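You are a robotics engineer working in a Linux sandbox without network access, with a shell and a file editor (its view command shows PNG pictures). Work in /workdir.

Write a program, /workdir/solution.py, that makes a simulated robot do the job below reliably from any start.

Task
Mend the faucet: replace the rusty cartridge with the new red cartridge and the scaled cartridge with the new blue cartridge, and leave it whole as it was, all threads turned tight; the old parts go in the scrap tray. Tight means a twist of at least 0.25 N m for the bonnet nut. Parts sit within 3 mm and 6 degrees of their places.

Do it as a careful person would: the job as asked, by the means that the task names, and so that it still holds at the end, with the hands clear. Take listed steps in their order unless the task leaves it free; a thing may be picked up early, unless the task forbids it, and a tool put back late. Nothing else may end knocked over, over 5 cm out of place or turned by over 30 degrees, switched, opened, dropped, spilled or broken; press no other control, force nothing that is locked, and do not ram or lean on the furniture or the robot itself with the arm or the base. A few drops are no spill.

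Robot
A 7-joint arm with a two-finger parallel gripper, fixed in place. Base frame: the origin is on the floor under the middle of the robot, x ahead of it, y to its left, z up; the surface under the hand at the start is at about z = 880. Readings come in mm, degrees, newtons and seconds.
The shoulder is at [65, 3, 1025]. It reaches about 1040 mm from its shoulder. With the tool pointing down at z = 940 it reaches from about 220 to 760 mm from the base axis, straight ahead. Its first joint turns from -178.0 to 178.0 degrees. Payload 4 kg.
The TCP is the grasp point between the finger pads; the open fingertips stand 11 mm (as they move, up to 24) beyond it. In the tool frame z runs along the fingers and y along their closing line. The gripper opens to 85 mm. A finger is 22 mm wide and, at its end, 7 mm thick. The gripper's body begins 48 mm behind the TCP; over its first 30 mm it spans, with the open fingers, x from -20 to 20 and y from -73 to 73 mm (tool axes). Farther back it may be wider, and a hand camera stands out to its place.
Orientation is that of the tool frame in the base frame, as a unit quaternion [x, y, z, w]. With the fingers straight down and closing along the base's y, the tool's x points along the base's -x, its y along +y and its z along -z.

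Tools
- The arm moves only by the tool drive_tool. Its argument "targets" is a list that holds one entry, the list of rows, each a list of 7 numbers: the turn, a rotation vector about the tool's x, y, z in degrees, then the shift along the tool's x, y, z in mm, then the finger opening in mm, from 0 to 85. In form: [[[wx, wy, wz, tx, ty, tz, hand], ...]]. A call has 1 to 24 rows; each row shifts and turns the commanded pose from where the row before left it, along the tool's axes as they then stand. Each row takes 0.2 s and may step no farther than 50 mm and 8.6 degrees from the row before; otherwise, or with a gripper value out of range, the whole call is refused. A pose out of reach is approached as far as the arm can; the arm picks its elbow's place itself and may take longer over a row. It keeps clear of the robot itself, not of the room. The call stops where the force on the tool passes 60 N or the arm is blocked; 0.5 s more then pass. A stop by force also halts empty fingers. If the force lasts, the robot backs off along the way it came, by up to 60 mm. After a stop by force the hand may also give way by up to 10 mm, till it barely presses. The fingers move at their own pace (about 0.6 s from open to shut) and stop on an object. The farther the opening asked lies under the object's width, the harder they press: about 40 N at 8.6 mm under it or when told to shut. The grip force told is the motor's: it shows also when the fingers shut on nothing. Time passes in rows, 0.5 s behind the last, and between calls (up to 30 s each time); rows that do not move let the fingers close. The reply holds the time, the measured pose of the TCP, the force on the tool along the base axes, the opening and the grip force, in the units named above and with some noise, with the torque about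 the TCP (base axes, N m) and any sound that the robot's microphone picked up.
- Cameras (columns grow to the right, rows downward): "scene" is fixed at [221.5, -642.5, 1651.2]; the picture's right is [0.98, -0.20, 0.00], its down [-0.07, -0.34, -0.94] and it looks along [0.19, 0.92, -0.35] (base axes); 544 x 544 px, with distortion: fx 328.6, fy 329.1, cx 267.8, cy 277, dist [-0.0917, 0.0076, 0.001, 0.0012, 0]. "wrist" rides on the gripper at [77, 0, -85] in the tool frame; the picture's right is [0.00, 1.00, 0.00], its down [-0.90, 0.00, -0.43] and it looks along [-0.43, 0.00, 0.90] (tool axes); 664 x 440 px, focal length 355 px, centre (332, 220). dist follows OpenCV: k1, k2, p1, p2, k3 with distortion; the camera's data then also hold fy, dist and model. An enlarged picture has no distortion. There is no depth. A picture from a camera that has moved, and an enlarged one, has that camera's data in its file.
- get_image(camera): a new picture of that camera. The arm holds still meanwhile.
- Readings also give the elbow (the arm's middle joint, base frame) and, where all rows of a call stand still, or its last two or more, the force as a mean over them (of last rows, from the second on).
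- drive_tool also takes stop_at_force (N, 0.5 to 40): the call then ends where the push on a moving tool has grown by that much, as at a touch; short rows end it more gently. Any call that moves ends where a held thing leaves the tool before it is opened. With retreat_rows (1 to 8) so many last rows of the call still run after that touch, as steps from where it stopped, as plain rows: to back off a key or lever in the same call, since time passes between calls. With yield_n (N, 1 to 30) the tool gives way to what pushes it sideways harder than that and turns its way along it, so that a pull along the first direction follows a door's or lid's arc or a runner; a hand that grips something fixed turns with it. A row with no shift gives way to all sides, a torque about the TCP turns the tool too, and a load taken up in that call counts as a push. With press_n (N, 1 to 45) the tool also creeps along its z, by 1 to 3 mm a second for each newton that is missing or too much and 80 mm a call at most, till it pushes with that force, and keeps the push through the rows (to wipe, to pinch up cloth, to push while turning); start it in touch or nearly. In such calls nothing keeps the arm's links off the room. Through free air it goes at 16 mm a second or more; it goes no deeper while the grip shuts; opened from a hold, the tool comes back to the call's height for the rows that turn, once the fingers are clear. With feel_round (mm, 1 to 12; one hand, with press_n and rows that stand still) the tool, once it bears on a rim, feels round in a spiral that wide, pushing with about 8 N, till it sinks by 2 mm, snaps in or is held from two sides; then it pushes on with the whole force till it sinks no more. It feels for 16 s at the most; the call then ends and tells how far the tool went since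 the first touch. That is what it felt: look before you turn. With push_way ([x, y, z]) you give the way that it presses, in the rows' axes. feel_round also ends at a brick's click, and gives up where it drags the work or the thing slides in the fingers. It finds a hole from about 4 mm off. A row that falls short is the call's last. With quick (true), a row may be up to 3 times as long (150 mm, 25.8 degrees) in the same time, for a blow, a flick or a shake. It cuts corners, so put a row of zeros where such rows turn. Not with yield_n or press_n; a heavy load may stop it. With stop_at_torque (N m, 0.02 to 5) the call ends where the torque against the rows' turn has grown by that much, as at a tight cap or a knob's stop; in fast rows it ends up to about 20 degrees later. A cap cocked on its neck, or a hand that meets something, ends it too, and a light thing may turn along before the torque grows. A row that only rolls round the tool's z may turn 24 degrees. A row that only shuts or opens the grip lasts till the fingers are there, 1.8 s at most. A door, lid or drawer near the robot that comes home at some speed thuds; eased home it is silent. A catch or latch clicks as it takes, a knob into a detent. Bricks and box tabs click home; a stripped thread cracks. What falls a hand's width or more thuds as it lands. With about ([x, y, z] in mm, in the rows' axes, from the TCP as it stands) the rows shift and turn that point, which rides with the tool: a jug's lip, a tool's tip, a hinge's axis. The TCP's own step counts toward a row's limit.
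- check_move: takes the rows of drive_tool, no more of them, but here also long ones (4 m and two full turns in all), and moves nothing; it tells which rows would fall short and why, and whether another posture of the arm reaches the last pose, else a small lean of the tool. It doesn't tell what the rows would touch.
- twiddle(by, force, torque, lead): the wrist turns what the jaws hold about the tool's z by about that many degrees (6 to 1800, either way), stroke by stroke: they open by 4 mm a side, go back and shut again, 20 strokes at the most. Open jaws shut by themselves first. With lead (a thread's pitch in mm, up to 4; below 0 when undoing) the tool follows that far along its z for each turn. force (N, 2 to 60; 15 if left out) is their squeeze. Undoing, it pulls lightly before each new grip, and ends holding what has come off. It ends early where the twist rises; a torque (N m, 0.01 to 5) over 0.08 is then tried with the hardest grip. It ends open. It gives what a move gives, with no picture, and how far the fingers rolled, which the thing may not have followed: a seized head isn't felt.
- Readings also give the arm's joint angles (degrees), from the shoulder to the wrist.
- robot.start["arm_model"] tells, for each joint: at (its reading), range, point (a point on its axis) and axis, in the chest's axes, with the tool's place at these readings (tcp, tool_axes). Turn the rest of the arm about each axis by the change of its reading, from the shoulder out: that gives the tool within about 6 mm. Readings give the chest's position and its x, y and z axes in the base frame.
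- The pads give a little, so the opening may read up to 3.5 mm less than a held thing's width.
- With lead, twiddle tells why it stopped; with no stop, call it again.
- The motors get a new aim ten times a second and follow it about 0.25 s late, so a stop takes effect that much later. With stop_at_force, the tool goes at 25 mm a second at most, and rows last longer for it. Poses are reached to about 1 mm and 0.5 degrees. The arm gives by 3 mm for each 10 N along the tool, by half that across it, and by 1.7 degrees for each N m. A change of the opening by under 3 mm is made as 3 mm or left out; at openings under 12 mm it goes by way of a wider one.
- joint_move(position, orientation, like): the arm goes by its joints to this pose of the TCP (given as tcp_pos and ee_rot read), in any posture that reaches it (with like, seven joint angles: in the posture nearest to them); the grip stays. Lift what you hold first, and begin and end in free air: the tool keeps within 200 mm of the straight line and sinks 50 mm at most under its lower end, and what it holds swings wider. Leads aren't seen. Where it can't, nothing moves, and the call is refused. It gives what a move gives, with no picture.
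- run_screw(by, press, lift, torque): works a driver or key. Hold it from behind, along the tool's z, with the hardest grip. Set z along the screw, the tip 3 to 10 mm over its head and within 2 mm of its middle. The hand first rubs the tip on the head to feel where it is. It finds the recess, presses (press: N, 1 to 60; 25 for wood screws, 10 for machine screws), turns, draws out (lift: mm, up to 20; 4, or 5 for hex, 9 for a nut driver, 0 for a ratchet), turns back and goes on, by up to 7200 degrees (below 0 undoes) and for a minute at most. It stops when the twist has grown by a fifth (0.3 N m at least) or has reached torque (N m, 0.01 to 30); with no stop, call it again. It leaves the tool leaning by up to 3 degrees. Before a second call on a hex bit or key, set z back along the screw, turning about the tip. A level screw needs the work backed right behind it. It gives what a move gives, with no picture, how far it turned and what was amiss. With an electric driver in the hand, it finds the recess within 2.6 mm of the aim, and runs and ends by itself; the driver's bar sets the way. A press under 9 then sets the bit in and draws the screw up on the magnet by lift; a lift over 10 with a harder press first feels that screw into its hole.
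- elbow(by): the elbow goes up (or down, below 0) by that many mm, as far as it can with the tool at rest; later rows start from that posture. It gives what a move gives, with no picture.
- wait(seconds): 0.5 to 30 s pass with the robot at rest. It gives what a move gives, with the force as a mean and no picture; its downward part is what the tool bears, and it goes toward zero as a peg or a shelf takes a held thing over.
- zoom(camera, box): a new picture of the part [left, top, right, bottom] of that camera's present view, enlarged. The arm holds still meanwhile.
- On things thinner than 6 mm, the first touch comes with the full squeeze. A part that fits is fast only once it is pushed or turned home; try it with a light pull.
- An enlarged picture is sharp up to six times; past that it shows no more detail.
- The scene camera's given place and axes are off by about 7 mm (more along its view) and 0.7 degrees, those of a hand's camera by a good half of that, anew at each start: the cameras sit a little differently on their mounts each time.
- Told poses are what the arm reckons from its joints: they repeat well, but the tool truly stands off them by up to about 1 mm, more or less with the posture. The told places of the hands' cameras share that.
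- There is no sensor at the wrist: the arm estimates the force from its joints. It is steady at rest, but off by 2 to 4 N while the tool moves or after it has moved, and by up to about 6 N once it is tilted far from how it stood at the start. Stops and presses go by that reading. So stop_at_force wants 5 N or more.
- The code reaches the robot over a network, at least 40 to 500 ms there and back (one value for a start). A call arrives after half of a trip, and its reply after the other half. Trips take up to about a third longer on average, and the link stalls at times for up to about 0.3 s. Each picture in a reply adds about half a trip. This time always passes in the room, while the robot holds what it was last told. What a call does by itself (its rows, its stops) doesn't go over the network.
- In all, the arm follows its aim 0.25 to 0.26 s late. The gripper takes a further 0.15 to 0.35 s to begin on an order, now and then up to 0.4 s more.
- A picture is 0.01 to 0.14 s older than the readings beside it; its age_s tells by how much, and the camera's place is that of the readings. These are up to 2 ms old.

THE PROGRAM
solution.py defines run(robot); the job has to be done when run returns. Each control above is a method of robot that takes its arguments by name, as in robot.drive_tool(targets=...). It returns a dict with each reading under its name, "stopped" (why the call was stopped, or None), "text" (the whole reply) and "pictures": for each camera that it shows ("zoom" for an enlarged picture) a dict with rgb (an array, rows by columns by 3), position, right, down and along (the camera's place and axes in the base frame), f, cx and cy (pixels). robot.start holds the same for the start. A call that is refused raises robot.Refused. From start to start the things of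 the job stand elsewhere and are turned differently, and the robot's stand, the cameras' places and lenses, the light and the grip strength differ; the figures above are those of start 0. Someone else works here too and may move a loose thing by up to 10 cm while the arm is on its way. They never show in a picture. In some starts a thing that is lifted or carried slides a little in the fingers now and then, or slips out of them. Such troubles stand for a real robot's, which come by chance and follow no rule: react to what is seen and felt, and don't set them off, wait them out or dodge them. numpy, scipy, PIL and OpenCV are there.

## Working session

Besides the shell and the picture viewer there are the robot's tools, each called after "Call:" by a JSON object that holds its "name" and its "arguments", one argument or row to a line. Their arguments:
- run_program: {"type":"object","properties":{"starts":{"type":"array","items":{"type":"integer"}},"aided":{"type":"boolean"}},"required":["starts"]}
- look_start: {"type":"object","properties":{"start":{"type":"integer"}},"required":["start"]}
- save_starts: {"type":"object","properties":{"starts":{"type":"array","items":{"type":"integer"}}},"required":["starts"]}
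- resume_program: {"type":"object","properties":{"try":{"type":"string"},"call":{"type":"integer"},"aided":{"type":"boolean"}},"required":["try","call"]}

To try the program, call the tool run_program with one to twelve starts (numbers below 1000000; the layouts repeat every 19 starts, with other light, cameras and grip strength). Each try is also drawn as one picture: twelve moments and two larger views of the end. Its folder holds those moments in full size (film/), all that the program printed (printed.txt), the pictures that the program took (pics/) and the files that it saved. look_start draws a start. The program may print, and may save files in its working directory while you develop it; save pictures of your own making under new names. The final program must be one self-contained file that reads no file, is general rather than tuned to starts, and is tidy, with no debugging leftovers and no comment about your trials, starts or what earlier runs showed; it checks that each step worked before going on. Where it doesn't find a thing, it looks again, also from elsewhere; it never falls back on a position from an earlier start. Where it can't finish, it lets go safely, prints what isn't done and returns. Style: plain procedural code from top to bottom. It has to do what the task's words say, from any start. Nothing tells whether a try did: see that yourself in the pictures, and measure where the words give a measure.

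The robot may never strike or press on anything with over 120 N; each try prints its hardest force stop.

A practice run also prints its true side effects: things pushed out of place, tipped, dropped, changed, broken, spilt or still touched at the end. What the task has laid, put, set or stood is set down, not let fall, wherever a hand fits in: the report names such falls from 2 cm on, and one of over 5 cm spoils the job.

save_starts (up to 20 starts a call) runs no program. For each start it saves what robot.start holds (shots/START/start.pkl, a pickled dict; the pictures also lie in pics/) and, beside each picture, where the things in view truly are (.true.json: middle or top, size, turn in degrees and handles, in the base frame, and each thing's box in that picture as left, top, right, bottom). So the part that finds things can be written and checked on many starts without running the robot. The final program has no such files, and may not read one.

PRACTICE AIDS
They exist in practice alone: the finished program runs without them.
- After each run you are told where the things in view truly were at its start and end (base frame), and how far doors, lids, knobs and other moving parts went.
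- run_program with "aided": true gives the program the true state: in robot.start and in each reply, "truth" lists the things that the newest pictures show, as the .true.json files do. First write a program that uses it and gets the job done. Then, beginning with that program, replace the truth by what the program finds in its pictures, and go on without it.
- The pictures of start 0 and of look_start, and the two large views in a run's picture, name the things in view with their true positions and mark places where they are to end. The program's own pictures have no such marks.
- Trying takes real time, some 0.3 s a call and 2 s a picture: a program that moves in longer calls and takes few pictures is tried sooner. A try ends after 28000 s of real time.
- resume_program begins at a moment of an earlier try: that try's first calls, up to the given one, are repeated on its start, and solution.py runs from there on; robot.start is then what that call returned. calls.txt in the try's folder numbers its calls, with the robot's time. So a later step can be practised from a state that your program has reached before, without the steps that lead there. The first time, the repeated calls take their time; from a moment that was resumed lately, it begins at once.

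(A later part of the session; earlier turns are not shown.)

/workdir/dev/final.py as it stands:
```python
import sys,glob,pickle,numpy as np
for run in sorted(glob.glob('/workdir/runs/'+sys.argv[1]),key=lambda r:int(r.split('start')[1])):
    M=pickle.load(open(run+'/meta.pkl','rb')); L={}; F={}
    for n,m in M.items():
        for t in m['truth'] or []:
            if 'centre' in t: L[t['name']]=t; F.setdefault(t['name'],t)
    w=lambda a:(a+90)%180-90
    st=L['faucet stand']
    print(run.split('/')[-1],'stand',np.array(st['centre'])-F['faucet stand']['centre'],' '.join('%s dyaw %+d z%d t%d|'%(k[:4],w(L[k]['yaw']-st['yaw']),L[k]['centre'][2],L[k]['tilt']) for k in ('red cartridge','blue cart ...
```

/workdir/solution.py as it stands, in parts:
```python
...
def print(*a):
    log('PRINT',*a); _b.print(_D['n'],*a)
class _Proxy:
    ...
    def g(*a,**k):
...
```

Call:
{"name": "run_program", "arguments": {
  "starts": [72,73,74,75,76,77,78,81,83,90,100,109],
  "aided": true
}}

```text
start 72: the program ran to its end; ended at 1173 s after 808 calls; force stops 0; side effects: none; picture: runs/046_start72/film.png
truly, at the start (base frame, mm): red cartridge middle [299.0, 259.0, 915.0], turned -52.0 degrees; blue cartridge middle [234.0, 266.0, 915.0], turned 85.0 degrees; bonnet nut middle [582.0, 175.0, 970.0], turned -180.0 degrees; hot lever handle middle [603.0, 175.0, 1009.0], turned -180.0 degrees; bonnet nut middle [378.0, 175.0, 970.0], turned -180.0 degrees; cold lever handle middle [357.0, 175.0, 1009.0], turned -180.0 degrees; faucet scrap top [701.0, 166.0, 884.0], turned 173.0 degrees; faucet stand middle [480.0, 190.0, 985.0], turned -180.0 degrees
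truly, at the end (base frame, mm): red cartridge middle [582.0, 175.0, 979.0], turned 180.0 degrees; bonnet nut middle [582.0, 175.0, 970.0], turned -168.0 degrees; hot lever handle middle [603.0, 175.0, 1009.0], turned 179.0 degrees; bonnet nut middle [378.0, 174.0, 970.0], turned -174.0 degrees; cold lever handle middle [357.0, 174.0, 1010.0], turned -180.0 degrees; rusty cartridge middle [678.0, 133.0, 919.0], turned 179.0 degrees; scaled cartridge middle [687.0, 205.0, 919.0], turned 160.0 degrees; faucet scrap top [701.0, 166.0, 884.0], turned 173.0 degrees; scrap tray middle [701.0, 166.0, 895.0], turned 173.0 degrees; faucet stand middle [480.0, 190.0, 985.0], turned -180.0 degrees; copper coupling middle [796.0, -25.0, 896.0], turned 25.0 degrees; faucet leaflet middle [1026.0, 196.0, 1013.0], turned -180.0 degrees; thread tape spool middle [897.0, -39.0, 888.0], turned 63.0 degrees; tool battery middle [595.0, -125.0, 910.0], turned -17.0 degrees; tool battery middle [720.0, -150.0, 910.0], turned 9.0 degrees; thirty amp fuse middle [841.0, -142.0, 887.0], turned 32.0 degrees
truly, parts that move: drain drawer slides from 0 (shut) to 344 (open) mm: 0 at the start, 0 to 0 on the way, 0 at the end
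807 Both cartridges are replaced, the faucet is whole again and the old parts are in the scrap tray.

start 73: the program ran to its end; ended at 1218 s after 811 calls; force stops 0; side effects: none; picture: runs/046_start73/film.png
truly, at the start (base frame, mm): red cartridge middle [198.0, 361.0, 915.0], turned -57.0 degrees; blue cartridge middle [245.0, 144.0, 915.0], turned 136.0 degrees; bonnet nut middle [532.0, 275.0, 970.0], turned -180.0 degrees; hot lever handle middle [553.0, 275.0, 1009.0], turned -180.0 degrees; bonnet nut middle [328.0, 275.0, 970.0], turned -180.0 degrees; cold lever handle middle [307.0, 275.0, 1009.0], turned -180.0 degrees; faucet scrap top [657.0, 271.0, 884.0], turned -176.0 degrees; faucet stand middle [430.0, 290.0, 985.0], turned -180.0 degrees; copper pipe piece middle [377.0, 0.0, 887.0], turned 94.0 degrees; copper pipe piece middle [308.0, -20.0, 887.0], turned 83.0 degrees; tool battery middle [545.0, -25.0, 910.0], turned -17.0 degrees
truly, at the end (base frame, mm): red cartridge middle [532.0, 276.0, 979.0], turned -180.0 degrees; bonnet nut middle [532.0, 277.0, 970.0], turned -172.0 degrees; hot lever handle middle [554.0, 277.0, 1009.0], turned -180.0 degrees; bonnet nut middle [329.0, 275.0, 970.0], turned -167.0 degrees; cold lever handle middle [307.0, 275.0, 1010.0], turned 180.0 degrees; rusty cartridge middle [644.0, 234.0, 919.0], turned -179.0 degrees; scaled cartridge middle [637.0, 306.0, 919.0], turned 140.0 degrees; faucet scrap top [657.0, 271.0, 884.0], turned -176.0 degrees; scrap tray middle [657.0, 271.0, 895.0], turned -176.0 degrees; faucet stand middle [430.0, 291.0, 985.0], turned -180.0 degrees; copper coupling middle [746.0, 75.0, 896.0], turned 25.0 degrees; tool battery middle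 [545.0, -25.0, 910.0], turned -17.0 degrees; thread tape spool middle [847.0, 61.0, 888.0], turned 63.0 degrees; tool battery middle [670.0, -50.0, 910.0], turned 9.0 degrees; faucet leaflet middle [1021.0, 254.0, 1013.0], turned -180.0 degrees; thirty amp fuse middle [791.0, -42.0, 887.0], turned 32.0 degrees
truly, parts that move: drain drawer slides from 0 (shut) to 344 (open) mm: 0 at the start, 0 to 0 on the way, 0 at the end
810 Both cartridges are replaced, the faucet is whole again and the old parts are in the scrap tray.

start 74: the program ran to its end; ended at 1340 s after 800 calls; force stops 0; side effects: none; picture: runs/046_start74/film.png
truly, at the start (base frame, mm): red cartridge middle [313.0, 189.0, 915.0], turned 13.0 degrees; blue cartridge middle [200.0, 207.0, 915.0], turned 178.0 degrees; bonnet nut middle [394.0, 429.0, 970.0], turned -135.0 degrees; hot lever handle middle [409.0, 444.0, 1009.0], turned -135.0 degrees; bonnet nut middle [250.0, 285.0, 970.0], turned -135.0 degrees; cold lever handle middle [235.0, 270.0, 1009.0], turned -135.0 degrees; faucet scrap top [526.0, 502.0, 884.0], turned -160.0 degrees; faucet stand middle [311.0, 368.0, 985.0], turned -135.0 degrees; copper pipe piece middle [479.0, 125.0, 887.0], turned 139.0 degrees; copper pipe piece middle [444.0, 62.0, 887.0], turned 128.0 degrees; scrap tray middle [526.0, 502.0, 895.0], turned -160.0 degrees; drain drawer middle [409.0, 445.0, 761.0], slid to 0.0 (shut 0.0, open 344.0)
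truly, at the end (base frame, mm): bonnet nut middle [394.0, 429.0, 970.0], turned -126.0 degrees; hot lever handle middle [409.0, 444.0, 1009.0], turned -135.0 degrees; bonnet nut middle [250.0, 285.0, 970.0], turned -126.0 degrees; cold lever handle middle [235.0, 270.0, 1009.0], turned -136.0 degrees; rusty cartridge middle [520.0, 461.0, 919.0], turned -140.0 degrees; scaled cartridge middle [498.0, 530.0, 919.0], turned -120.0 degrees; faucet scrap top [526.0, 502.0, 884.0], turned -160.0 degrees; scrap tray middle [526.0, 502.0, 895.0], turned -160.0 degrees; faucet stand middle [311.0, 368.0, 985.0], turned -135.0 degrees; copper coupling middle [687.0, 439.0, 896.0], turned 70.0 degrees; thread tape spool middle [768.0, 501.0, 888.0], turned 108.0 degrees; tool battery middle [615.0, 226.0, 910.0], turned 28.0 degrees; tool battery middle [721.0, 297.0, 910.0], turned 54.0 degrees; faucet leaflet middle [732.0, 743.0, 1013.0], turned -131.0 degrees; trap washer middle [823.0, 581.0, 882.0], turned -15.0 degrees; copper pipe piece middle [479.0, 125.0, 887.0], turned 139.0 degrees
truly, parts that move: drain drawer slides from 0 (shut) to 344 (open) mm: 0 at the start, 0 to 0 on the way, 0 at the end
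799 Both cartridges are replaced, the faucet is whole again and the old parts are in the scrap tray.

start 75: the program ran to its end; ended at 1426 s after 940 calls; force stops 0; side effects: none; picture: runs/046_start75/film.png
truly, at the start (base frame, mm): red cartridge middle [497.0, 446.0, 915.0], turned -26.0 degrees; blue cartridge middle [506.0, 204.0, 915.0], turned -36.0 degrees; bonnet nut middle [582.0, 325.0, 970.0], turned -180.0 degrees; hot lever handle middle [603.0, 325.0, 1009.0], turned -180.0 degrees; bonnet nut middle [378.0, 325.0, 970.0], turned -180.0 degrees; cold lever handle middle [357.0, 325.0, 1009.0], turned -180.0 degrees; faucet scrap top [733.0, 319.0, 884.0], turned 153.0 degrees; faucet stand middle [480.0, 340.0, 985.0], turned -180.0 degrees; copper pipe piece middle [358.0, 30.0, 887.0], turned 83.0 degrees; copper pipe piece middle [427.0, 50.0, 887.0], turned 94.0 degrees
truly, at the end (base frame, mm): bonnet nut middle [582.0, 325.0, 970.0], turned -164.0 degrees; hot lever handle middle [604.0, 325.0, 1009.0], turned 180.0 degrees; bonnet nut middle [379.0, 324.0, 970.0], turned -178.0 degrees; cold lever handle middle [357.0, 323.0, 1010.0], turned -179.0 degrees; rusty cartridge middle [700.0, 293.0, 919.0], turned 160.0 degrees; scaled cartridge middle [748.0, 312.0, 919.0], turned 140.0 degrees; faucet scrap top [733.0, 319.0, 884.0], turned 153.0 degrees; scrap tray middle [733.0, 319.0, 895.0], turned 153.0 degrees; copper coupling middle [796.0, 125.0, 896.0], turned 25.0 degrees; faucet stand middle [480.0, 340.0, 985.0], turned -180.0 degrees; thread tape spool middle [897.0, 111.0, 888.0], turned 63.0 degrees; tool battery middle [720.0, 0.0, 910.0], turned 9.0 degrees; tool battery middle [595.0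, 25.0, 910.0], turned -17.0 degrees; thirty amp fuse middle [841.0, 8.0, 887.0], turned 32.0 degrees; trap washer middle [993.0, 129.0, 882.0], turned -60.0 degrees; faucet leaflet middle [1072.0, 288.0, 1013.0], turned -180.0 degrees
truly, parts that move: drain drawer slides from 0 (shut) to 344 (open) mm: 0 at the start, 0 to 0 on the way, 0 at the end; tape drawer slides from 0 (shut) to 344 (open) mm: 0 at the start, 0 to 0 on the way, 0 at the end
113 Trying again: the hot handle did not come along.
143 Trying again: the hot handle slipped out of the fingers.
333 Trying again: the hot bonnet nut has moved.
336 Trying again: the hot bonnet nut has moved.
482 Trying again: the hot handle has slid in the fingers.
939 Both cartridges are replaced, the faucet is whole again and the old parts are in the scrap tray.

start 76: the program ran to its end; ended at 1216 s after 818 calls; force stops 0; side effects: none; picture: runs/046_start76/film.png
truly, at the start (base frame, mm): red cartridge middle [368.0, 52.0, 915.0], turned 35.0 degrees; blue cartridge middle [291.0, 80.0, 915.0], turned 96.0 degrees; bonnet nut middle [532.0, 175.0, 970.0], turned -180.0 degrees; hot lever handle middle [553.0, 175.0, 1009.0], turned -180.0 degrees; bonnet nut middle [328.0, 175.0, 970.0], turned -180.0 degrees; cold lever handle middle [307.0, 175.0, 1009.0], turned -180.0 degrees; rusty cartridge middle [532.0, 175.0, 979.0], turned -180.0 degrees; faucet scrap top [717.0, 168.0, 884.0], turned -172.0 degrees; tool battery middle [545.0, -125.0, 910.0], turned -17.0 degrees; copper pipe piece middle [377.0, -100.0, 887.0], turned 94.0 degrees; copper pipe piece middle [308.0, -120.0, 887.0], turned 83.0 degrees; tool battery middle [670.0, -150.0, 910.0], turned 9.0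 degrees; faucet stand middle [430.0, 190.0, 985.0], turned -180.0 degrees; copper coupling middle [746.0, -25.0, 896.0], turned 25.0 degrees
truly, at the end (base frame, mm): red cartridge middle [532.0, 175.0, 979.0], turned -1.0 degrees; bonnet nut middle [532.0, 175.0, 970.0], turned 178.0 degrees; hot lever handle middle [553.0, 175.0, 1009.0], turned 179.0 degrees; bonnet nut middle [328.0, 175.0, 970.0], turned -157.0 degrees; cold lever handle middle [307.0, 175.0, 1009.0], turned -180.0 degrees; rusty cartridge middle [706.0, 128.0, 919.0], turned 180.0 degrees; scaled cartridge middle [696.0, 201.0, 919.0], turned 120.0 degrees; faucet scrap top [717.0, 168.0, 884.0], turned -172.0 degrees; scrap tray middle [717.0, 168.0, 895.0], turned -172.0 degrees; faucet stand middle [430.0, 190.0, 985.0], turned -180.0 degrees; copper coupling middle [746.0, -25.0, 896.0], turned 25.0 degrees; drain drawer middle [554.0, 176.0, 761.0], slid to 0.0 (shut 0.0, open 344.0); thread tape spool middle [847.0, -39.0, 888.0], turned 63.0 degrees; tool battery middle [545.0, -125.0, 910.0], turned -17.0 degrees; tool battery middle [670.0, -150.0, 910.0], turned 9.0 degrees; faucet leaflet middle [1021.0, 206.0, 1013.0], turned -179.0 degrees
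truly, parts that move: drain drawer slides from 0 (shut) to 344 (open) mm: 0 at the start, 0 to 0 on the way, 0 at the end; tape drawer slides from 0 (shut) to 344 (open) mm: 0 at the start, 0 to 0 on the way, 0 at the end
817 Both cartridges are replaced, the faucet is whole again and the old parts are in the scrap tray.

start 77: the program ran to its end; ended at 1613 s after 905 calls; force stops 0; side effects: none; picture: runs/046_start77/film.png
truly, at the start (base frame, mm): red cartridge middle [114.0, -248.0, 915.0], turned 133.0 degrees; blue cartridge middle [177.0, -234.0, 915.0], turned -41.0 degrees; bonnet nut middle [175.0, -532.0, 970.0], turned 90.0 degrees; hot lever handle middle [175.0, -553.0, 1009.0], turned 90.0 degrees; bonnet nut middle [175.0, -328.0, 970.0], turned 90.0 degrees; cold lever handle middle [175.0, -307.0, 1009.0], turned 90.0 degrees; faucet scrap top [101.0, -642.0, 884.0], turned 89.0 degrees; faucet stand middle [190.0, -430.0, 985.0], turned 90.0 degrees; copper pipe piece middle [-100.0, -377.0, 887.0], turned 4.0 degrees; copper pipe piece middle [-120.0, -308.0, 887.0], turned -7.0 degrees; tool battery middle [-125.0, -545.0, 910.0], turned -107.0 degrees; scrap tray middle [101.0, -642.0, 895.0], turned 89.0 degrees; drain drawer middle [176.0, -554.0, 761.0], slid to 0.0 (shut 0.0, open 344.0)
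truly, at the end (base frame, mm): red cartridge middle [174.0, -532.0, 979.0], turned 90.0 degrees; bonnet nut middle [174.0, -532.0, 970.0], turned 87.0 degrees; hot lever handle middle [175.0, -553.0, 1009.0], turned 91.0 degrees; bonnet nut middle [175.0, -328.0, 970.0], turned 94.0 degrees; cold lever handle middle [175.0, -307.0, 1009.0], turned 89.0 degrees; rusty cartridge middle [67.0, -624.0, 919.0], turned 80.0 degrees; scaled cartridge middle [134.0, -625.0, 919.0], turned 60.0 degrees; faucet scrap top [101.0, -642.0, 884.0], turned 89.0 degrees; scrap tray middle [101.0, -642.0, 895.0], turned 89.0 degrees; faucet stand middle [190.0, -430.0, 985.0], turned 90.0 degrees; copper coupling middle [-25.0, -746.0, 896.0], turned -65.0 degrees; tool battery middle [-125.0, -545.0, 910.0], turned -107.0 degrees; drain drawer middle [176.0, -554.0, 761.0], slid to 0.0 (shut 0.0, open 344.0); tool battery middle [-150.0, -670.0, 910.0], turned -81.0 degrees; thread tape spool middle [-39.0, -847.0, 888.0], turned -27.0 degrees; thirty amp fuse middle [-142.0, -791.0, 887.0], turned -58.0 degrees
truly, parts that move: drain drawer slides from 0 (shut) to 344 (open) mm: 0 at the start, 0 to 0 on the way, 0 at the end; tape drawer slides from 0 (shut) to 344 (open) mm: 0 at the start, 0 to 0 on the way, 0 at the end
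277 Trying again: the hot bonnet nut has moved.
280 Trying again: the hot bonnet nut has moved.
480 Trying again: the cold handle slipped out of the fingers.
672 Trying again: the blue cartridge has slid in the fingers.
904 Both cartridges are replaced, the faucet is whole again and the old parts are in the scrap tray.

start 78: the program ran to its end; ended at 1162 s after 793 calls; force stops 0; side effects: none; picture: runs/046_start78/film.png
truly, at the start (base frame, mm): red cartridge middle [385.0, 50.0, 915.0], turned -107.0 degrees; blue cartridge middle [270.0, -52.0, 915.0], turned -120.0 degrees; bonnet nut middle [570.0, -181.0, 970.0], turned 135.0 degrees; hot lever handle middle [586.0, -197.0, 1009.0], turned 135.0 degrees; bonnet nut middle [427.0, -38.0, 970.0], turned 135.0 degrees; cold lever handle middle [411.0, -22.0, 1009.0], turned 135.0 degrees; faucet scrap top [665.0, -317.0, 884.0], turned 149.0 degrees; faucet stand middle [509.0, -98.0, 985.0], turned 135.0 degrees; copper pipe piece middle [267.0, -267.0, 887.0], turned 49.0 degrees; copper pipe piece middle [203.0, -232.0, 887.0], turned 38.0 degrees; tool battery middle [368.0, -403.0, 910.0], turned -62.0 degrees
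truly, at the end (base frame, mm): bonnet nut middle [571.0, -181.0, 970.0], turned 135.0 degrees; hot lever handle middle [586.0, -196.0, 1009.0], turned 135.0 degrees; bonnet nut middle [427.0, -38.0, 970.0], turned 146.0 degrees; cold lever handle middle [411.0, -22.0, 1009.0], turned 134.0 degrees; rusty cartridge middle [633.0, -339.0, 919.0], turned 120.0 degrees; scaled cartridge middle [669.0, -277.0, 919.0], turned 100.0 degrees; faucet scrap top [665.0, -317.0, 884.0], turned 149.0 degrees; scrap tray middle [665.0, -317.0, 895.0], turned 149.0 degrees; copper coupling middle [581.0, -474.0, 896.0], turned -20.0 degrees; faucet stand middle [509.0, -98.0, 985.0], turned 135.0 degrees; thread tape spool middle [643.0, -556.0, 888.0], turned 18.0 degrees; tool battery middle [368.0, -403.0, 910.0], turned -62.0 degrees; tool battery middle [439.0, -509.0, 910.0], turned -36.0 degrees; faucet leaflet middle [906.0, -520.0, 1013.0], turned 137.0 degrees; thirty amp fuse middle [530.0, -589.0, 887.0], turned -13.0 degrees; trap washer middle [723.0, -610.0, 882.0], turned -105.0 degrees
truly, parts that move: drain drawer slides from 0 (shut) to 344 (open) mm: 0 at the start, 0 to 0 on the way, 0 at the end
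792 Both cartridges are replaced, the faucet is whole again and the old parts are in the scrap tray.

start 81: the program ran to its end; ended at 1278 s after 809 calls; force stops 0; side effects: none; picture: runs/046_start81/film.png
truly, at the start (base frame, mm): red cartridge middle [657.0, 308.0, 915.0], turned -166.0 degrees; blue cartridge middle [263.0, 155.0, 915.0], turned 108.0 degrees; bonnet nut middle [582.0, 225.0, 970.0], turned -180.0 degrees; hot lever handle middle [603.0, 225.0, 1009.0], turned -180.0 degrees; bonnet nut middle [378.0, 225.0, 970.0], turned -180.0 degrees; cold lever handle middle [357.0, 225.0, 1009.0], turned -180.0 degrees; rusty cartridge middle [582.0, 225.0, 979.0], turned -180.0 degrees; faucet scrap top [725.0, 156.0, 884.0], turned -179.0 degrees; faucet stand middle [480.0, 240.0, 985.0], turned -180.0 degrees; copper pipe piece middle [427.0, -50.0, 887.0], turned 94.0 degrees; copper pipe piece middle [358.0, -70.0, 887.0], turned 83.0 degrees; tool battery middle [595.0, -75.0, 910.0], turned -17.0 degrees
truly, at the end (base frame, mm): bonnet nut middle [582.0, 225.0, 970.0], turned -176.0 degrees; hot lever handle middle [603.0, 225.0, 1009.0], turned 179.0 degrees; bonnet nut middle [378.0, 224.0, 970.0], turned -171.0 degrees; cold lever handle middle [357.0, 224.0, 1010.0], turned -179.0 degrees; rusty cartridge middle [706.0, 122.0, 919.0], turned 160.0 degrees; scaled cartridge middle [706.0, 193.0, 919.0], turned -160.0 degrees; faucet scrap top [725.0, 156.0, 884.0], turned -179.0 degrees; scrap tray middle [725.0, 156.0, 895.0], turned -179.0 degrees; faucet stand middle [480.0, 240.0, 985.0], turned -180.0 degrees; copper coupling middle [796.0, 25.0, 896.0], turned 25.0 degrees; tool battery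 middle [595.0, -75.0, 910.0], turned -17.0 degrees; tool battery middle [720.0, -100.0, 910.0], turned 9.0 degrees; thread tape spool middle [897.0, 11.0, 888.0], turned 63.0 degrees; thirty amp fuse middle [841.0, -92.0, 887.0], turned 32.0 degrees; copper pipe piece middle [427.0, -50.0, 887.0], turned 94.0 degrees; trap washer middle [993.0, 29.0, 882.0], turned -60.0 degrees
truly, parts that move: drain drawer slides from 0 (shut) to 344 (open) mm: 0 at the start, 0 to 0 on the way, 0 at the end; tape drawer slides from 0 (shut) to 344 (open) mm: 0 at the start, 0 to 0 on the way, 0 at the end
808 Both cartridges are replaced, the faucet is whole again and the old parts are in the scrap tray.

start 83: the program ran to its end; ended at 1262 s after 811 calls; force stops 0; side effects: none; picture: runs/046_start83/film.png
truly, at the start (base frame, mm): red cartridge middle [244.0, 300.0, 915.0], turned -147.0 degrees; blue cartridge middle [371.0, 146.0, 915.0], turned 45.0 degrees; bonnet nut middle [532.0, 275.0, 970.0], turned -180.0 degrees; hot lever handle middle [553.0, 275.0, 1009.0], turned -180.0 degrees; bonnet nut middle [328.0, 275.0, 970.0], turned -180.0 degrees; cold lever handle middle [307.0, 275.0, 1009.0], turned -180.0 degrees; faucet scrap top [647.0, 190.0, 884.0], turned -176.0 degrees; faucet stand middle [430.0, 290.0, 985.0], turned -180.0 degrees; copper pipe piece middle [377.0, 0.0, 887.0], turned 94.0 degrees; copper pipe piece middle [308.0, -20.0, 887.0], turned 83.0 degrees; tool battery middle [545.0, -25.0, 910.0], turned -17.0 degrees; scrap tray middle [647.0, 190.0, 895.0], turned -176.0 degrees; tool battery middle [670.0, -50.0, 910.0], turned 9.0 degrees
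truly, at the end (base frame, mm): red cartridge middle [531.0, 275.0, 979.0], turned -180.0 degrees; blue cartridge middle [328.0, 274.0, 979.0], turned 180.0 degrees; bonnet nut middle [531.0, 275.0, 970.0], turned 173.0 degrees; hot lever handle middle [553.0, 275.0, 1009.0], turned 180.0 degrees; bonnet nut middle [328.0, 274.0, 970.0], turned 172.0 degrees; rusty cartridge middle [630.0, 154.0, 919.0], turned 160.0 degrees; scaled cartridge middle [626.0, 226.0, 919.0], turned 140.0 degrees; faucet scrap top [647.0, 191.0, 884.0], turned -176.0 degrees; scrap tray middle [647.0, 191.0, 895.0], turned -176.0 degrees; faucet stand middle [430.0, 290.0, 985.0], turned -180.0 degrees; copper coupling middle [746.0, 75.0, 896.0], turned 25.0 degrees; tool battery middle [545.0, -25.0, 910.0], turned -17.0 degrees; tool battery middle [670.0, -50.0, 910.0], turned 9.0 degrees; thread tape spool middle [847.0, 61.0, 888.0], turned 63.0 degrees; faucet leaflet middle [983.0, 253.0, 1013.0], turned 176.0 degrees; copper pipe piece middle [377.0, 0.0, 887.0], turned 94.0 degrees
truly, parts that move: drain drawer slides from 0 (shut) to 344 (open) mm: 0 at the start, 0 to 0 on the way, 0 at the end; tape drawer slides from 0 (shut) to 344 (open) mm: 0 at the start, 0 to 0 on the way, 0 at the end
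810 Both cartridges are replaced, the faucet is whole again and the old parts are in the scrap tray.

start 90: the program ran to its end; ended at 1427 s after 842 calls; force stops 0; side effects: none; picture: runs/046_start90/film.png
truly, at the start (base frame, mm): red cartridge middle [263.0, 40.0, 915.0], turned -134.0 degrees; blue cartridge middle [184.0, 298.0, 915.0], turned -22.0 degrees; bonnet nut middle [532.0, 175.0, 970.0], turned -180.0 degrees; hot lever handle middle [553.0, 175.0, 1009.0], turned -180.0 degrees; bonnet nut middle [328.0, 175.0, 970.0], turned -180.0 degrees; cold lever handle middle [307.0, 175.0, 1009.0], turned -180.0 degrees; faucet scrap top [654.0, 165.0, 884.0], turned 177.0 degrees; faucet stand middle [430.0, 190.0, 985.0], turned -180.0 degrees; scrap tray middle [654.0, 165.0, 895.0], turned 177.0 degrees; drain drawer middle [554.0, 176.0, 761.0], slid to 0.0 (shut 0.0, open 344.0); copper pipe piece middle [377.0, -100.0, 887.0], turned 94.0 degrees
truly, at the end (base frame, mm): bonnet nut middle [532.0, 175.0, 970.0], turned -177.0 degrees; hot lever handle middle [553.0, 175.0, 1009.0], turned -180.0 degrees; bonnet nut middle [328.0, 175.0, 970.0], turned -170.0 degrees; cold lever handle middle [307.0, 175.0, 1010.0], turned 179.0 degrees; rusty cartridge middle [636.0, 128.0, 919.0], turned 171.0 degrees; scaled cartridge middle [635.0, 199.0, 919.0], turned 140.0 degrees; faucet scrap top [654.0, 165.0, 884.0], turned 177.0 degrees; scrap tray middle [654.0, 165.0, 895.0], turned 177.0 degrees; faucet stand middle [430.0, 190.0, 985.0], turned -180.0 degrees; copper coupling middle [746.0, -25.0, 896.0], turned 25.0 degrees; faucet leaflet middle [962.0, 186.0, 1013.0], turned 178.0 degrees; thread tape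 spool middle [847.0, -39.0, 888.0], turned 63.0 degrees; tool battery middle [545.0, -125.0, 910.0], turned -17.0 degrees; tool battery middle [670.0, -150.0, 910.0], turned 9.0 degrees; trap washer middle [943.0, -21.0, 882.0], turned -60.0 degrees; thirty amp fuse middle [791.0, -142.0, 887.0], turned 32.0 degrees
truly, parts that move: drain drawer slides from 0 (shut) to 344 (open) mm: 0 at the start, 0 to 0 on the way, 0 at the end; tape drawer slides from 0 (shut) to 344 (open) mm: 0 at the start, 0 to 0 on the way, 0 at the end
264 Trying again: the red cartridge has slid in the fingers.
841 Both cartridges are replaced, the faucet is whole again and the old parts are in the scrap tray.

start 100: the program ran to its end; ended at 1209 s after 794 calls; force stops 0; side effects: none; picture: runs/046_start100/film.png
truly, at the start (base frame, mm): red cartridge middle [657.0, 308.0, 915.0], turned -166.0 degrees; blue cartridge middle [263.0, 155.0, 915.0], turned 108.0 degrees; bonnet nut middle [582.0, 225.0, 970.0], turned -180.0 degrees; hot lever handle middle [603.0, 225.0, 1009.0], turned -180.0 degrees; bonnet nut middle [378.0, 225.0, 970.0], turned -180.0 degrees; cold lever handle middle [357.0, 225.0, 1009.0], turned -180.0 degrees; rusty cartridge middle [582.0, 225.0, 979.0], turned -180.0 degrees; faucet scrap top [725.0, 156.0, 884.0], turned -179.0 degrees; copper pipe piece middle [358.0, -70.0, 887.0], turned 83.0 degrees; copper pipe piece middle [427.0, -50.0, 887.0], turned 94.0 degrees; tool battery middle [595.0, -75.0, 910.0], turned -17.0 degrees; faucet stand middle [480.0, 240.0, 985.0], turned -180.0 degrees
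truly, at the end (base frame, mm): bonnet nut middle [582.0, 225.0, 970.0], turned -169.0 degrees; hot lever handle middle [603.0, 225.0, 1009.0], turned 179.0 degrees; bonnet nut middle [379.0, 225.0, 970.0], turned -168.0 degrees; cold lever handle middle [357.0, 224.0, 1009.0], turned -179.0 degrees; rusty cartridge middle [706.0, 121.0, 919.0], turned 160.0 degrees; scaled cartridge middle [707.0, 193.0, 919.0], turned -160.0 degrees; faucet scrap top [725.0, 156.0, 884.0], turned -179.0 degrees; scrap tray middle [725.0, 156.0, 895.0], turned -179.0 degrees; faucet stand middle [480.0, 240.0, 985.0], turned -180.0 degrees; copper coupling middle [796.0, 25.0, 896.0], turned 25.0 degrees; tool battery middle [595.0, -75.0, 910.0], turned -17.0 degrees; tool battery middle [720.0, -100.0, 910.0], turned 9.0 degrees; thread tape spool middle [897.0, 11.0, 888.0], turned 63.0 degrees; drain drawer middle [604.0, 226.0, 761.0], slid to 0.0 (shut 0.0, open 344.0); thirty amp fuse middle [841.0, -92.0, 887.0], turned 32.0 degrees; copper pipe piece middle [427.0, -50.0, 887.0], turned 94.0 degrees
truly, parts that move: drain drawer slides from 0 (shut) to 344 (open) mm: 0 at the start, 0 to 0 on the way, 0 at the end; tape drawer slides from 0 (shut) to 344 (open) mm: 0 at the start, 0 to 0 on the way, 0 at the end
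793 Both cartridges are replaced, the faucet is whole again and the old parts are in the scrap tray.

start 109: the program ran to its end; ended at 1272 s after 801 calls; force stops 0; side effects: none; picture: runs/046_start109/film.png
truly, at the start (base frame, mm): red cartridge middle [263.0, 40.0, 915.0], turned -134.0 degrees; blue cartridge middle [184.0, 298.0, 915.0], turned -22.0 degrees; bonnet nut middle [532.0, 175.0, 970.0], turned -180.0 degrees; hot lever handle middle [553.0, 175.0, 1009.0], turned -180.0 degrees; bonnet nut middle [328.0, 175.0, 970.0], turned -180.0 degrees; cold lever handle middle [307.0, 175.0, 1009.0], turned -180.0 degrees; faucet scrap top [654.0, 165.0, 884.0], turned 177.0 degrees; copper pipe piece middle [377.0, -100.0, 887.0], turned 94.0 degrees; faucet stand middle [430.0, 190.0, 985.0], turned -180.0 degrees; copper pipe piece middle [308.0, -120.0, 887.0], turned 83.0 degrees; tool battery middle [545.0, -125.0, 910.0], turned -17.0 degrees; tool battery middle [670.0, -150.0, 910.0], turned 9.0 degrees; scrap tray middle [654.0, 165.0, 895.0], turned 177.0 degrees
truly, at the end (base frame, mm): bonnet nut middle [532.0, 175.0, 970.0], turned -170.0 degrees; hot lever handle middle [553.0, 175.0, 1009.0], turned 179.0 degrees; bonnet nut middle [328.0, 175.0, 970.0], turned -169.0 degrees; cold lever handle middle [307.0, 175.0, 1009.0], turned 180.0 degrees; rusty cartridge middle [635.0, 128.0, 919.0], turned 180.0 degrees; scaled cartridge middle [638.0, 200.0, 919.0], turned 140.0 degrees; faucet scrap top [654.0, 165.0, 884.0], turned 177.0 degrees; scrap tray middle [654.0, 165.0, 895.0], turned 177.0 degrees; faucet stand middle [430.0, 190.0, 985.0], turned 180.0 degrees; copper coupling middle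 [746.0, -25.0, 896.0], turned 25.0 degrees; drain drawer middle [554.0, 176.0, 761.0], slid to 0.0 (shut 0.0, open 344.0); faucet leaflet middle [962.0, 186.0, 1013.0], turned 178.0 degrees; thread tape spool middle [847.0, -39.0, 888.0], turned 63.0 degrees; tool battery middle [545.0, -125.0, 910.0], turned -17.0 degrees; tool battery middle [670.0, -150.0, 910.0], turned 9.0 degrees; copper pipe piece middle [377.0, -100.0, 887.0], turned 94.0 degrees
truly, parts that move: drain drawer slides from 0 (shut) to 344 (open) mm: 0 at the start, 0 to 0 on the way, 0 at the end; tape drawer slides from 0 (shut) to 344 (open) mm: 0 at the start, 0 to 0 on the way, 0 at the end
800 Both cartridges are replaced, the faucet is whole again and the old parts are in the scrap tray.
```

```bash
cd /workdir && python3 dev/final.py '046_*'; tail -32 runs/046_start83/log.txt | sed -E 's/ +/ /g' | cut -c1-210; grep -h traycheck runs/046_*/log.txt | sed -E 's/ +/ /g' | awk '{print $5,$7,$9}' | tr '\n' ';'
```

```text
046_start72 stand [0. 0. 0.] red  dyaw +0 z979 t0| blue dyaw -1 z979 t0| hot  dyaw -1 z1009 t0| cold dyaw +0 z1010 t0|
046_start73 stand [0. 1. 0.] red  dyaw +0 z979 t0| blue dyaw +1 z979 t0| hot  dyaw +0 z1009 t0| cold dyaw +0 z1010 t0|
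046_start74 stand [0. 0. 0.] red  dyaw +0 z979 t0| blue dyaw +0 z979 t0| hot  dyaw +0 z1009 t0| cold dyaw -1 z1009 t0|
046_start75 stand [0. 0. 0.] red  dyaw +0 z979 t0| blue dyaw +0 z979 t0| hot  dyaw +0 z1009 t0| cold dyaw +1 z1010 t0|
046_start76 stand [0. 0. 0.] red  dyaw -1 z979 t0| blue dyaw -1 z979 t0| hot  dyaw -1 z1009 t0| cold dyaw +0 z1009 t0|
046_start77 stand [0. 0. 0.] red  dyaw +0 z979 t0| blue dyaw +0 z979 t0| hot  dyaw +1 z1009 t0| cold dyaw -1 z1009 t0|
046_start78 stand [0. 0. 0.] red  dyaw +1 z979 t0| blue dyaw +0 z979 t0| hot  dyaw +0 z1009 t0| cold dyaw -1 z1009 t0|
046_start81 stand [0. 0. 0.] red  dyaw +0 z979 t0| blue dyaw +0 z979 t0| hot  dyaw -1 z1009 t0| cold dyaw +1 z1010 t0|
046_start83 stand [0. 0. 0.] red  dyaw +0 z979 t0| blue dyaw +0 z979 t0| hot  dyaw +0 z1009 t0| cold dyaw +0 z1009 t0|
046_start90 stand [0. 0. 0.] red  dyaw +1 z979 t0| blue dyaw +0 z979 t0| hot  dyaw +0 z1009 t0| cold dyaw -1 z1010 t0|
046_start100 stand [0. 0. 0.] red  dyaw -1 z979 t0| blue dyaw +1 z979 t0| hot  dyaw -1 z1009 t0| cold dyaw +1 z1009 t0|
046_start109 stand [0. 0. 0.] red  dyaw -1 z979 t0| blue dyaw +0 z979 t0| hot  dyaw -1 z1009 t0| cold dyaw +0 z1009 t0|
 784 1224 sight cold handle 10 -> ([328.08 273.65 994.7 ] ax180.0/0.0) T[307.0, 274.0, 1011.0] yaw180.0 tilt0 z[997.0, 1025.0] 
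 784 1224 follow_valve cold -> 0.00 
 784 1224 press_cap cold
 785 1226 travel [ 328.17 274.29 1061.2 ] ax45.6/0.0 -> None err 0.6 j [46. 10. 0. 92. 0. 77. -0.] drift 0 
 788 1230 > drive_tool {'stop_at_force': 6} stop: stopped in row 5: the force on the tool changed by as much as was aske [] [ 328.7 274.9 1048.4] F [0.4 1.8 1.2] Tz -0.23 w 0.0 
 789 1231 > drive_tool {'stop_at_force': 6} stop: stopped in row 3: the force on the tool changed by as much as was aske [] [ 328.6 274.8 1048.4] F [0.1 1.7 1. ] Tz -0.26 w 0.0 
 789 1231 feel_to [ 328.17 274.29 1035.2 ] -> False at [ 328.6 274.8 1048.4] F [0.1 1.7 1. ] 
 790 1234 > drive_tool {'press_n': 25} stop: [] [ 328.9 275.1 1047.9] F [-2.5 -1.2 24.9] Tz -0.22 w 0.0 
 792 1237 travel [ 328.17 274.29 1061.2 ] ax45.6/0.0 -> None err 0.5 j [45. 10. 0. 92. -0. 77. 1.] drift 0 
 795 1241 > drive_tool {'stop_at_force': 6} stop: stopped in row 5: the force on the tool changed by as much as was aske [] [ 328.6 275. 1048.5] F [ 0.7 -0.1 1.3] Tz -0.12 w 0.0 
 796 1242 > drive_tool {'stop_at_force': 6} stop: stopped in row 3: the force on the tool changed by as much as was aske [] [ 328.5 274.8 1048.5] F [-0.2 -0.4 0.6] Tz -0.24 w 0.0 
 796 1242 feel_to [ 328.17 274.29 1035.2 ] -> False at [ 328.5 274.8 1048.5] F [-0.2 -0.4 0.6] 
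 797 1245 > drive_tool {'press_n': 45} stop: ['heard: snap'] [ 328.6 274.7 1046.8] F [-5.9 -6.4 46.3] Tz -0.13 w 0.0 
 800 1249 press_cap -> True 
 800 1249 check_valve cold
 801 1250 travel [ 310.13 256.16 1064.93] ax45.0/0.0 -> None err 1.0 j [44. 7. -1. 96. -0. 77. -0.] drift 0 
 802 1250 fit_nearby {} {} [328.17 274.29 994.7 ] ax180.0/0.0 10 -> (0.76 [328.21 274.09 994.7 ] ax-179.9/0.0) 
 802 1250 sight cold handle 10 -> ([328.21 274.09 994.7 ] ax-179.9/0.0) T[307.0, 274.0, 1009.0] yaw180.0 tilt0 z[995.0, 1024.0] 
 802 1250 follow_valve cold -> 0.00 
 802 1250 find_tray
 804 1256 travel [ 663.58 160.06 1072.88] ax-60.0/0.0 -> None err 0.3 j [ 19. 50. 22. 25. -17. 106. -70.] drift 5 
 805 1256 fit_tray {} -> (0.93282473 [645.88 190.84 879.7 ] 3) 
 805 1256 bring rusty cartridge tray
 807 1258 travel [ 624.46 164.46 1011.77] ax-60.0/0.0 -> None err 1.0 j [ 27. 42. 25. 54. -16. 88. -67.] drift 9 
 808 1258 fit_nearby {} {} [630.47 154.19 883.7 ] ax-20.0/0.0 14 -> (0.79 [630.27 154.71 883.7 ] ax-20.0/0.0) 
 808 1258 sight rusty cartridge 14 -> ([630.27 154.71 883.7 ] ax-20.0/0.0) T[630.0, 154.0, 919.0] yaw160.0 tilt0 z[884.0, 953.0] 
 808 1258 bring scaled cartridge tray
 809 1260 travel [ 620.61 235.65 1011.77] ax-60.0/0.0 -> None err 0.9 j [ 31. 45. 24. 47. -17. 91. -74.] drift 8 
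 810 1260 fit_nearby {} {} [626.61 225.38 883.7 ] ax140.0/0.0 14 -> (0.81 [626.23 226.15 883.7 ] ax140.0/0.0) 
 810 1260 sight scaled cartridge 14 -> ([626.23 226.15 883.7 ] ax140.0/0.0) T[626.0, 226.0, 919.0] yaw140.0 tilt0 z[884.0, 953.0] 
 810 1260 PRINT Both cartridges are replaced, the faucet is whole again and the old parts are in the scrap tray.
 811 1262 END cpu 34
583 0 12;292 0 15;627 0 19;525 0 40;641 2 19;524 0 73;651 0 25;539 0 48;617 0 14;520 0 81;650 0 4;339 0 2;401 0 0;433 0 25;642 0 20;453 0 36;597 0 12;429 0 30;565 0 3;255 0 5;563 0 1;412 0 24;609 1 22;538 0 59;
```

View /workdir/runs/046_start83/film.png

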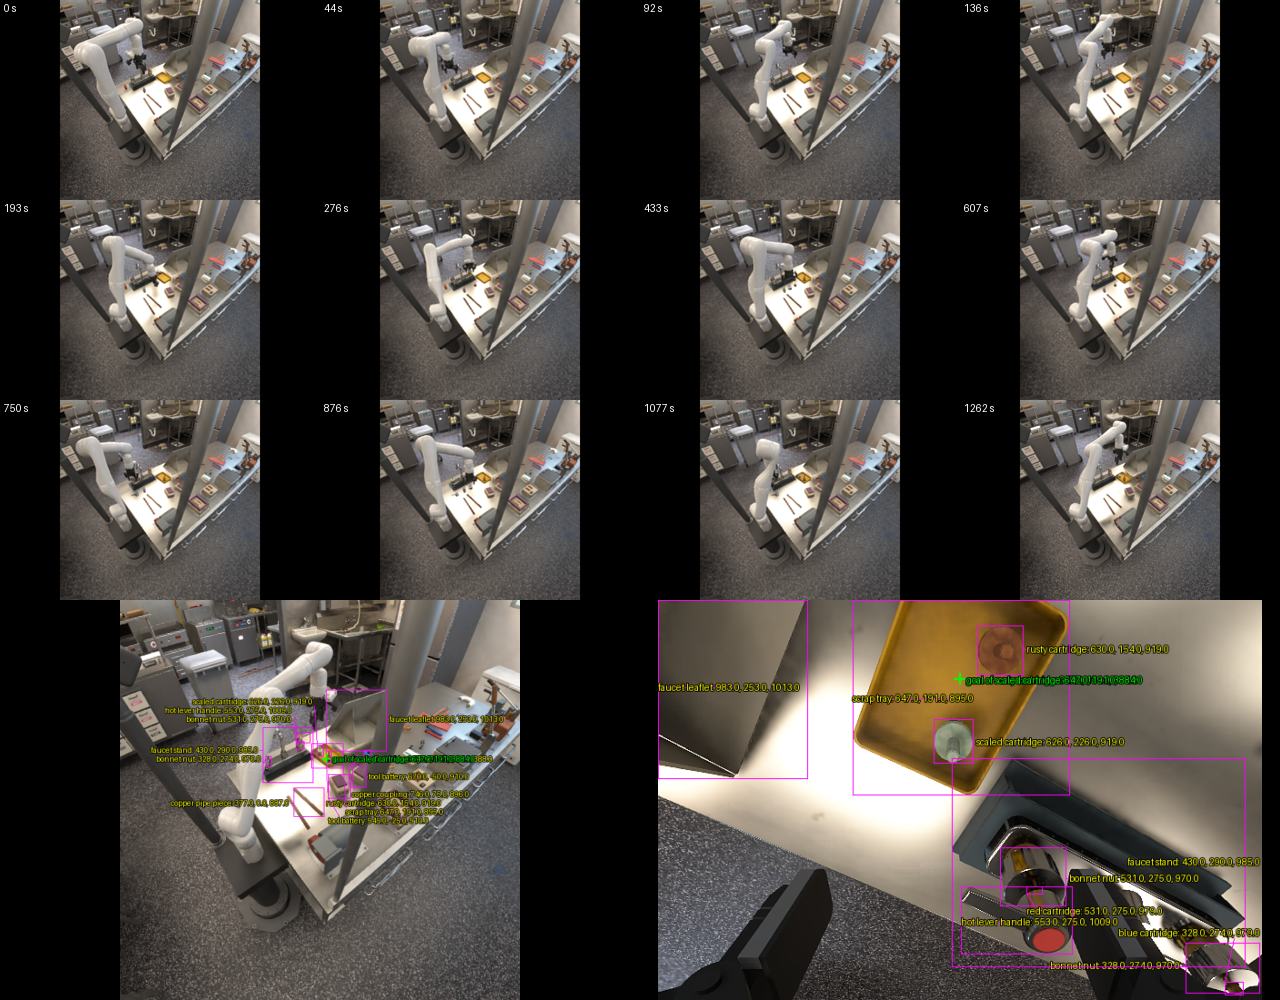

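```bash
cd /workdir && cat build.sh && ./build.sh && wc -l solution.py && python -m pyflakes solution.py 2>&1 | head; awk 'length>130' solution.py | wc -l; grep -n -i "truth\|trace\|debug\|open(\|imwrite\|pickle\|start [0-9]\|trial" solution.py | head -20
```

```text
#!/bin/bash
cd /workdir; cat src/[a-z]_*.py "$@" > solution.py; python3 -m pyflakes solution.py 2>/dev/null; python3 -c "import solution"; wc -l solution.py
1771 solution.py
1771 solution.py
python3.13: No module named pyflakes
0
```

```bash
cd /workdir && cat > /tmp/unused.py <<'E'
import ast,re,collections
src=open('solution.py').read()
t=ast.parse(src)
defs=[]
for n in t.body:
    if isinstance(n,(ast.FunctionDef,ast.ClassDef)): defs.append(n.name)
    elif isinstance(n,ast.Assign):
        for x in n.targets:
            for y in ast.walk(x):
                if isinstance(y,ast.Name): defs.append(y.id)
    elif isinstance(n,(ast.Import,ast.ImportFrom)):
        for a in n.names: defs.append((a.asname or a.name).split('.')[0])
loads=collections.Counter(n.id for n in ast.walk(t) if isinstance(n,ast.Name) and isinstance(n.ctx,ast.Load))
print('unused', [d for d in defs if not loads[d]])
print('dups',[d for d,c in collections.Counter(defs).items() if c>1])
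import builtins
for f in t.body:
    if isinstance(f,ast.FunctionDef):
        st={n.id for n in ast.walk(f) if isinstance(n,ast.Name) and isinstance(n.ctx,ast.Store)}
        args={a.arg for g in ast.walk(f) if isinstance(g,(ast.FunctionDef,ast.Lambda)) for a in g.args.args+g.args.kwonlyargs+([g.args.vararg] if g.args.vararg else [])+([g.args.kwarg] if g.args.kwarg else [])}
        inner={g.name for g in ast.walk(f) if isinstance(g,ast.FunctionDef)}|{h.name for h in ast.walk(f) if isinstance(h,ast.ExceptHandler) and h.name}
        ld={n.id for n in ast.walk(f) if isinstance(n,ast.Name) and isinstance(n.ctx,ast.Load)}
        u=[x for x in (st|args) if x not in ld and x!='_']
        und=[x for x in ld if x not in st|args|inner and x not in defs and not hasattr(builtins,x)]
        if u or und: print(f.name,'unused',u,'undefined',und)
E
python3 /tmp/unused.py; sed -n 1,110p solution.py
```

```text
unused ['run']
dups []
"""Mend the faucet: swap both cartridges, tighten the nuts, put the handles back.

Lengths are in mm and angles in degrees, in the robot's base frame. A hand's yaw is the
direction of the tool's x axis, which is the side that carries the camera. A part has a foot
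(the middle of its underside) and axes: z runs up through it, x along its lever or its ports.
"""
from itertools import product

import cv2
import numpy as np
from scipy.optimize import least_squares, minimize
from scipy.spatial.transform import Rotation

UP = np.array([0.0, 0.0, 1.0])

# The arm.
SHOULDER = np.array([60.0, 0.0, 1025.0])
UPPER_ARM, FOREARM = 421.0, 314.0
ARM_REACH = 722.0           # shoulder to wrist centre, short of the stretched arm
ARM_FOLDED = 265.0          # the same, short of the folded arm
STRONG_REACH = 460.0        # out to here from the shoulder, the wrist can pull hard upward
NEAREST = 175.0             # from the first joint's axis to the TCP
HAND_LENGTH = 310.0         # wrist centre to TCP
WRIST_BEND = (30.0, 113.0)  # between forearm and fingers, with a reserve
ROLL_RANGE = 155.0          # of the last joint, with a reserve
TIP = 24.0                  # shut fingertips beyond the TCP

# The faucet. Heights count from the bench.
VALVE_SPACING = 203.2
CAP_HEIGHT = 143.5
CAP_RADIUS = 9.5
STAND = ((140, 57, 8), (140, 40, 46), (126, 29, 62))        # its plates: half length, half width, height
NUT_WIDTH = 42.8
NUT_GRIP = 24.5             # the TCP over the nut's foot
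NUT_OPENING = 58.0
THREAD_PITCH = 1.5
THREAD_LENGTH = 4.5
TIGHT_TORQUE = 0.5
TRAY_HALF = (55.0, 75.0)
TRAY_FLOOR = 4.0
TRAY_HEIGHT = 30.0

# Kinds of part: a stack of drums (from, to, radius) with further circles (height, radius) on it,
# the foot's height on the valve, where it can be gripped (the TCP's height, the width there), and
# the ways it may come to rest (a turn about its own z, then a tilt).
SEAT = {'drums': [(0, 25.3, 16.5)], 'circles': [(26, 12.65), (24.3, 11.4)], 'top': 26, 'seated': 64}
CARTRIDGE = {'drums': [(1, 25.6, 11), (25.6, 34.2, 15), (35, 68, 4.75)], 'circles': [(69.2, 3.5), (7.5, 11.25)],
             'top': 69, 'seated': 64, 'grips': [(61.5, 9.6), (30, 30)],
             'rests': [(0, tilt) for tilt in (0, 20, 40, 60, 81, 100, 120, 140)]}
NUT = {'drums': [(0.8, 25.3, 21.35)], 'circles': [(25.5, 5.5), (0.3, 16.5)],
       'top': 26, 'seated': 77, 'grips': [(NUT_GRIP, NUT_WIDTH)],
       'rests': [(0, tilt) for tilt in (0, 20, 40, 70, 90, 110, 140, 160, 180)]}
HANDLE = {'drums': [(0.6, 24, 14.45)], 'circles': [(27.4, 12), (28.1, CAP_RADIUS), (0.1, 5)],
          'lever': np.array([(15, 6.2, 23), (58.5, 4.6, 23), (58.5, -4.6, 23), (15, -6.2, 23)]),
          'top': 28.5, 'seated': 115, 'grips': [(26, 28.3)],
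          'rests': [(0, 0), (0, 20), (90, 20), (180, 20), (-90, 20), (80, 90), (-80, 90), (105, 90), (-105, 90),
                    (0, 155), (0, 178)]}

S = {}                      # latest readings and all that has been found so far


class Trouble(Exception):
    """A step that went wrong."""


# ---------------------------------------------------------------- geometry

def by_first(entry):
    return entry[0]


def wrap(angle, period=360.0):
    return (angle + period / 2) % period - period / 2


def heading(angle):
    angle = np.radians(angle)
    return np.stack([np.cos(angle), np.sin(angle), 0 * angle], -1)


def bearing(vector):
    return np.degrees(np.arctan2(vector[1], vector[0]))


def azimuth(point):
    return bearing(point - SHOULDER)


def at_height(point, z):
    return np.array([point[0], point[1], z], float)


def apart(a, b):
    """Distance as seen from above."""
    return float(np.hypot(a[0] - b[0], a[1] - b[1]))


def unit(vector):
    return vector / max(np.linalg.norm(vector), 1e-9)


def turn(rotvec):
    return Rotation.from_rotvec(rotvec, degrees=True).as_matrix()


def angle_between(axes, other):
    return np.degrees(Rotation.from_matrix(axes.T @ other).magnitude())


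def swing(a, b):
```

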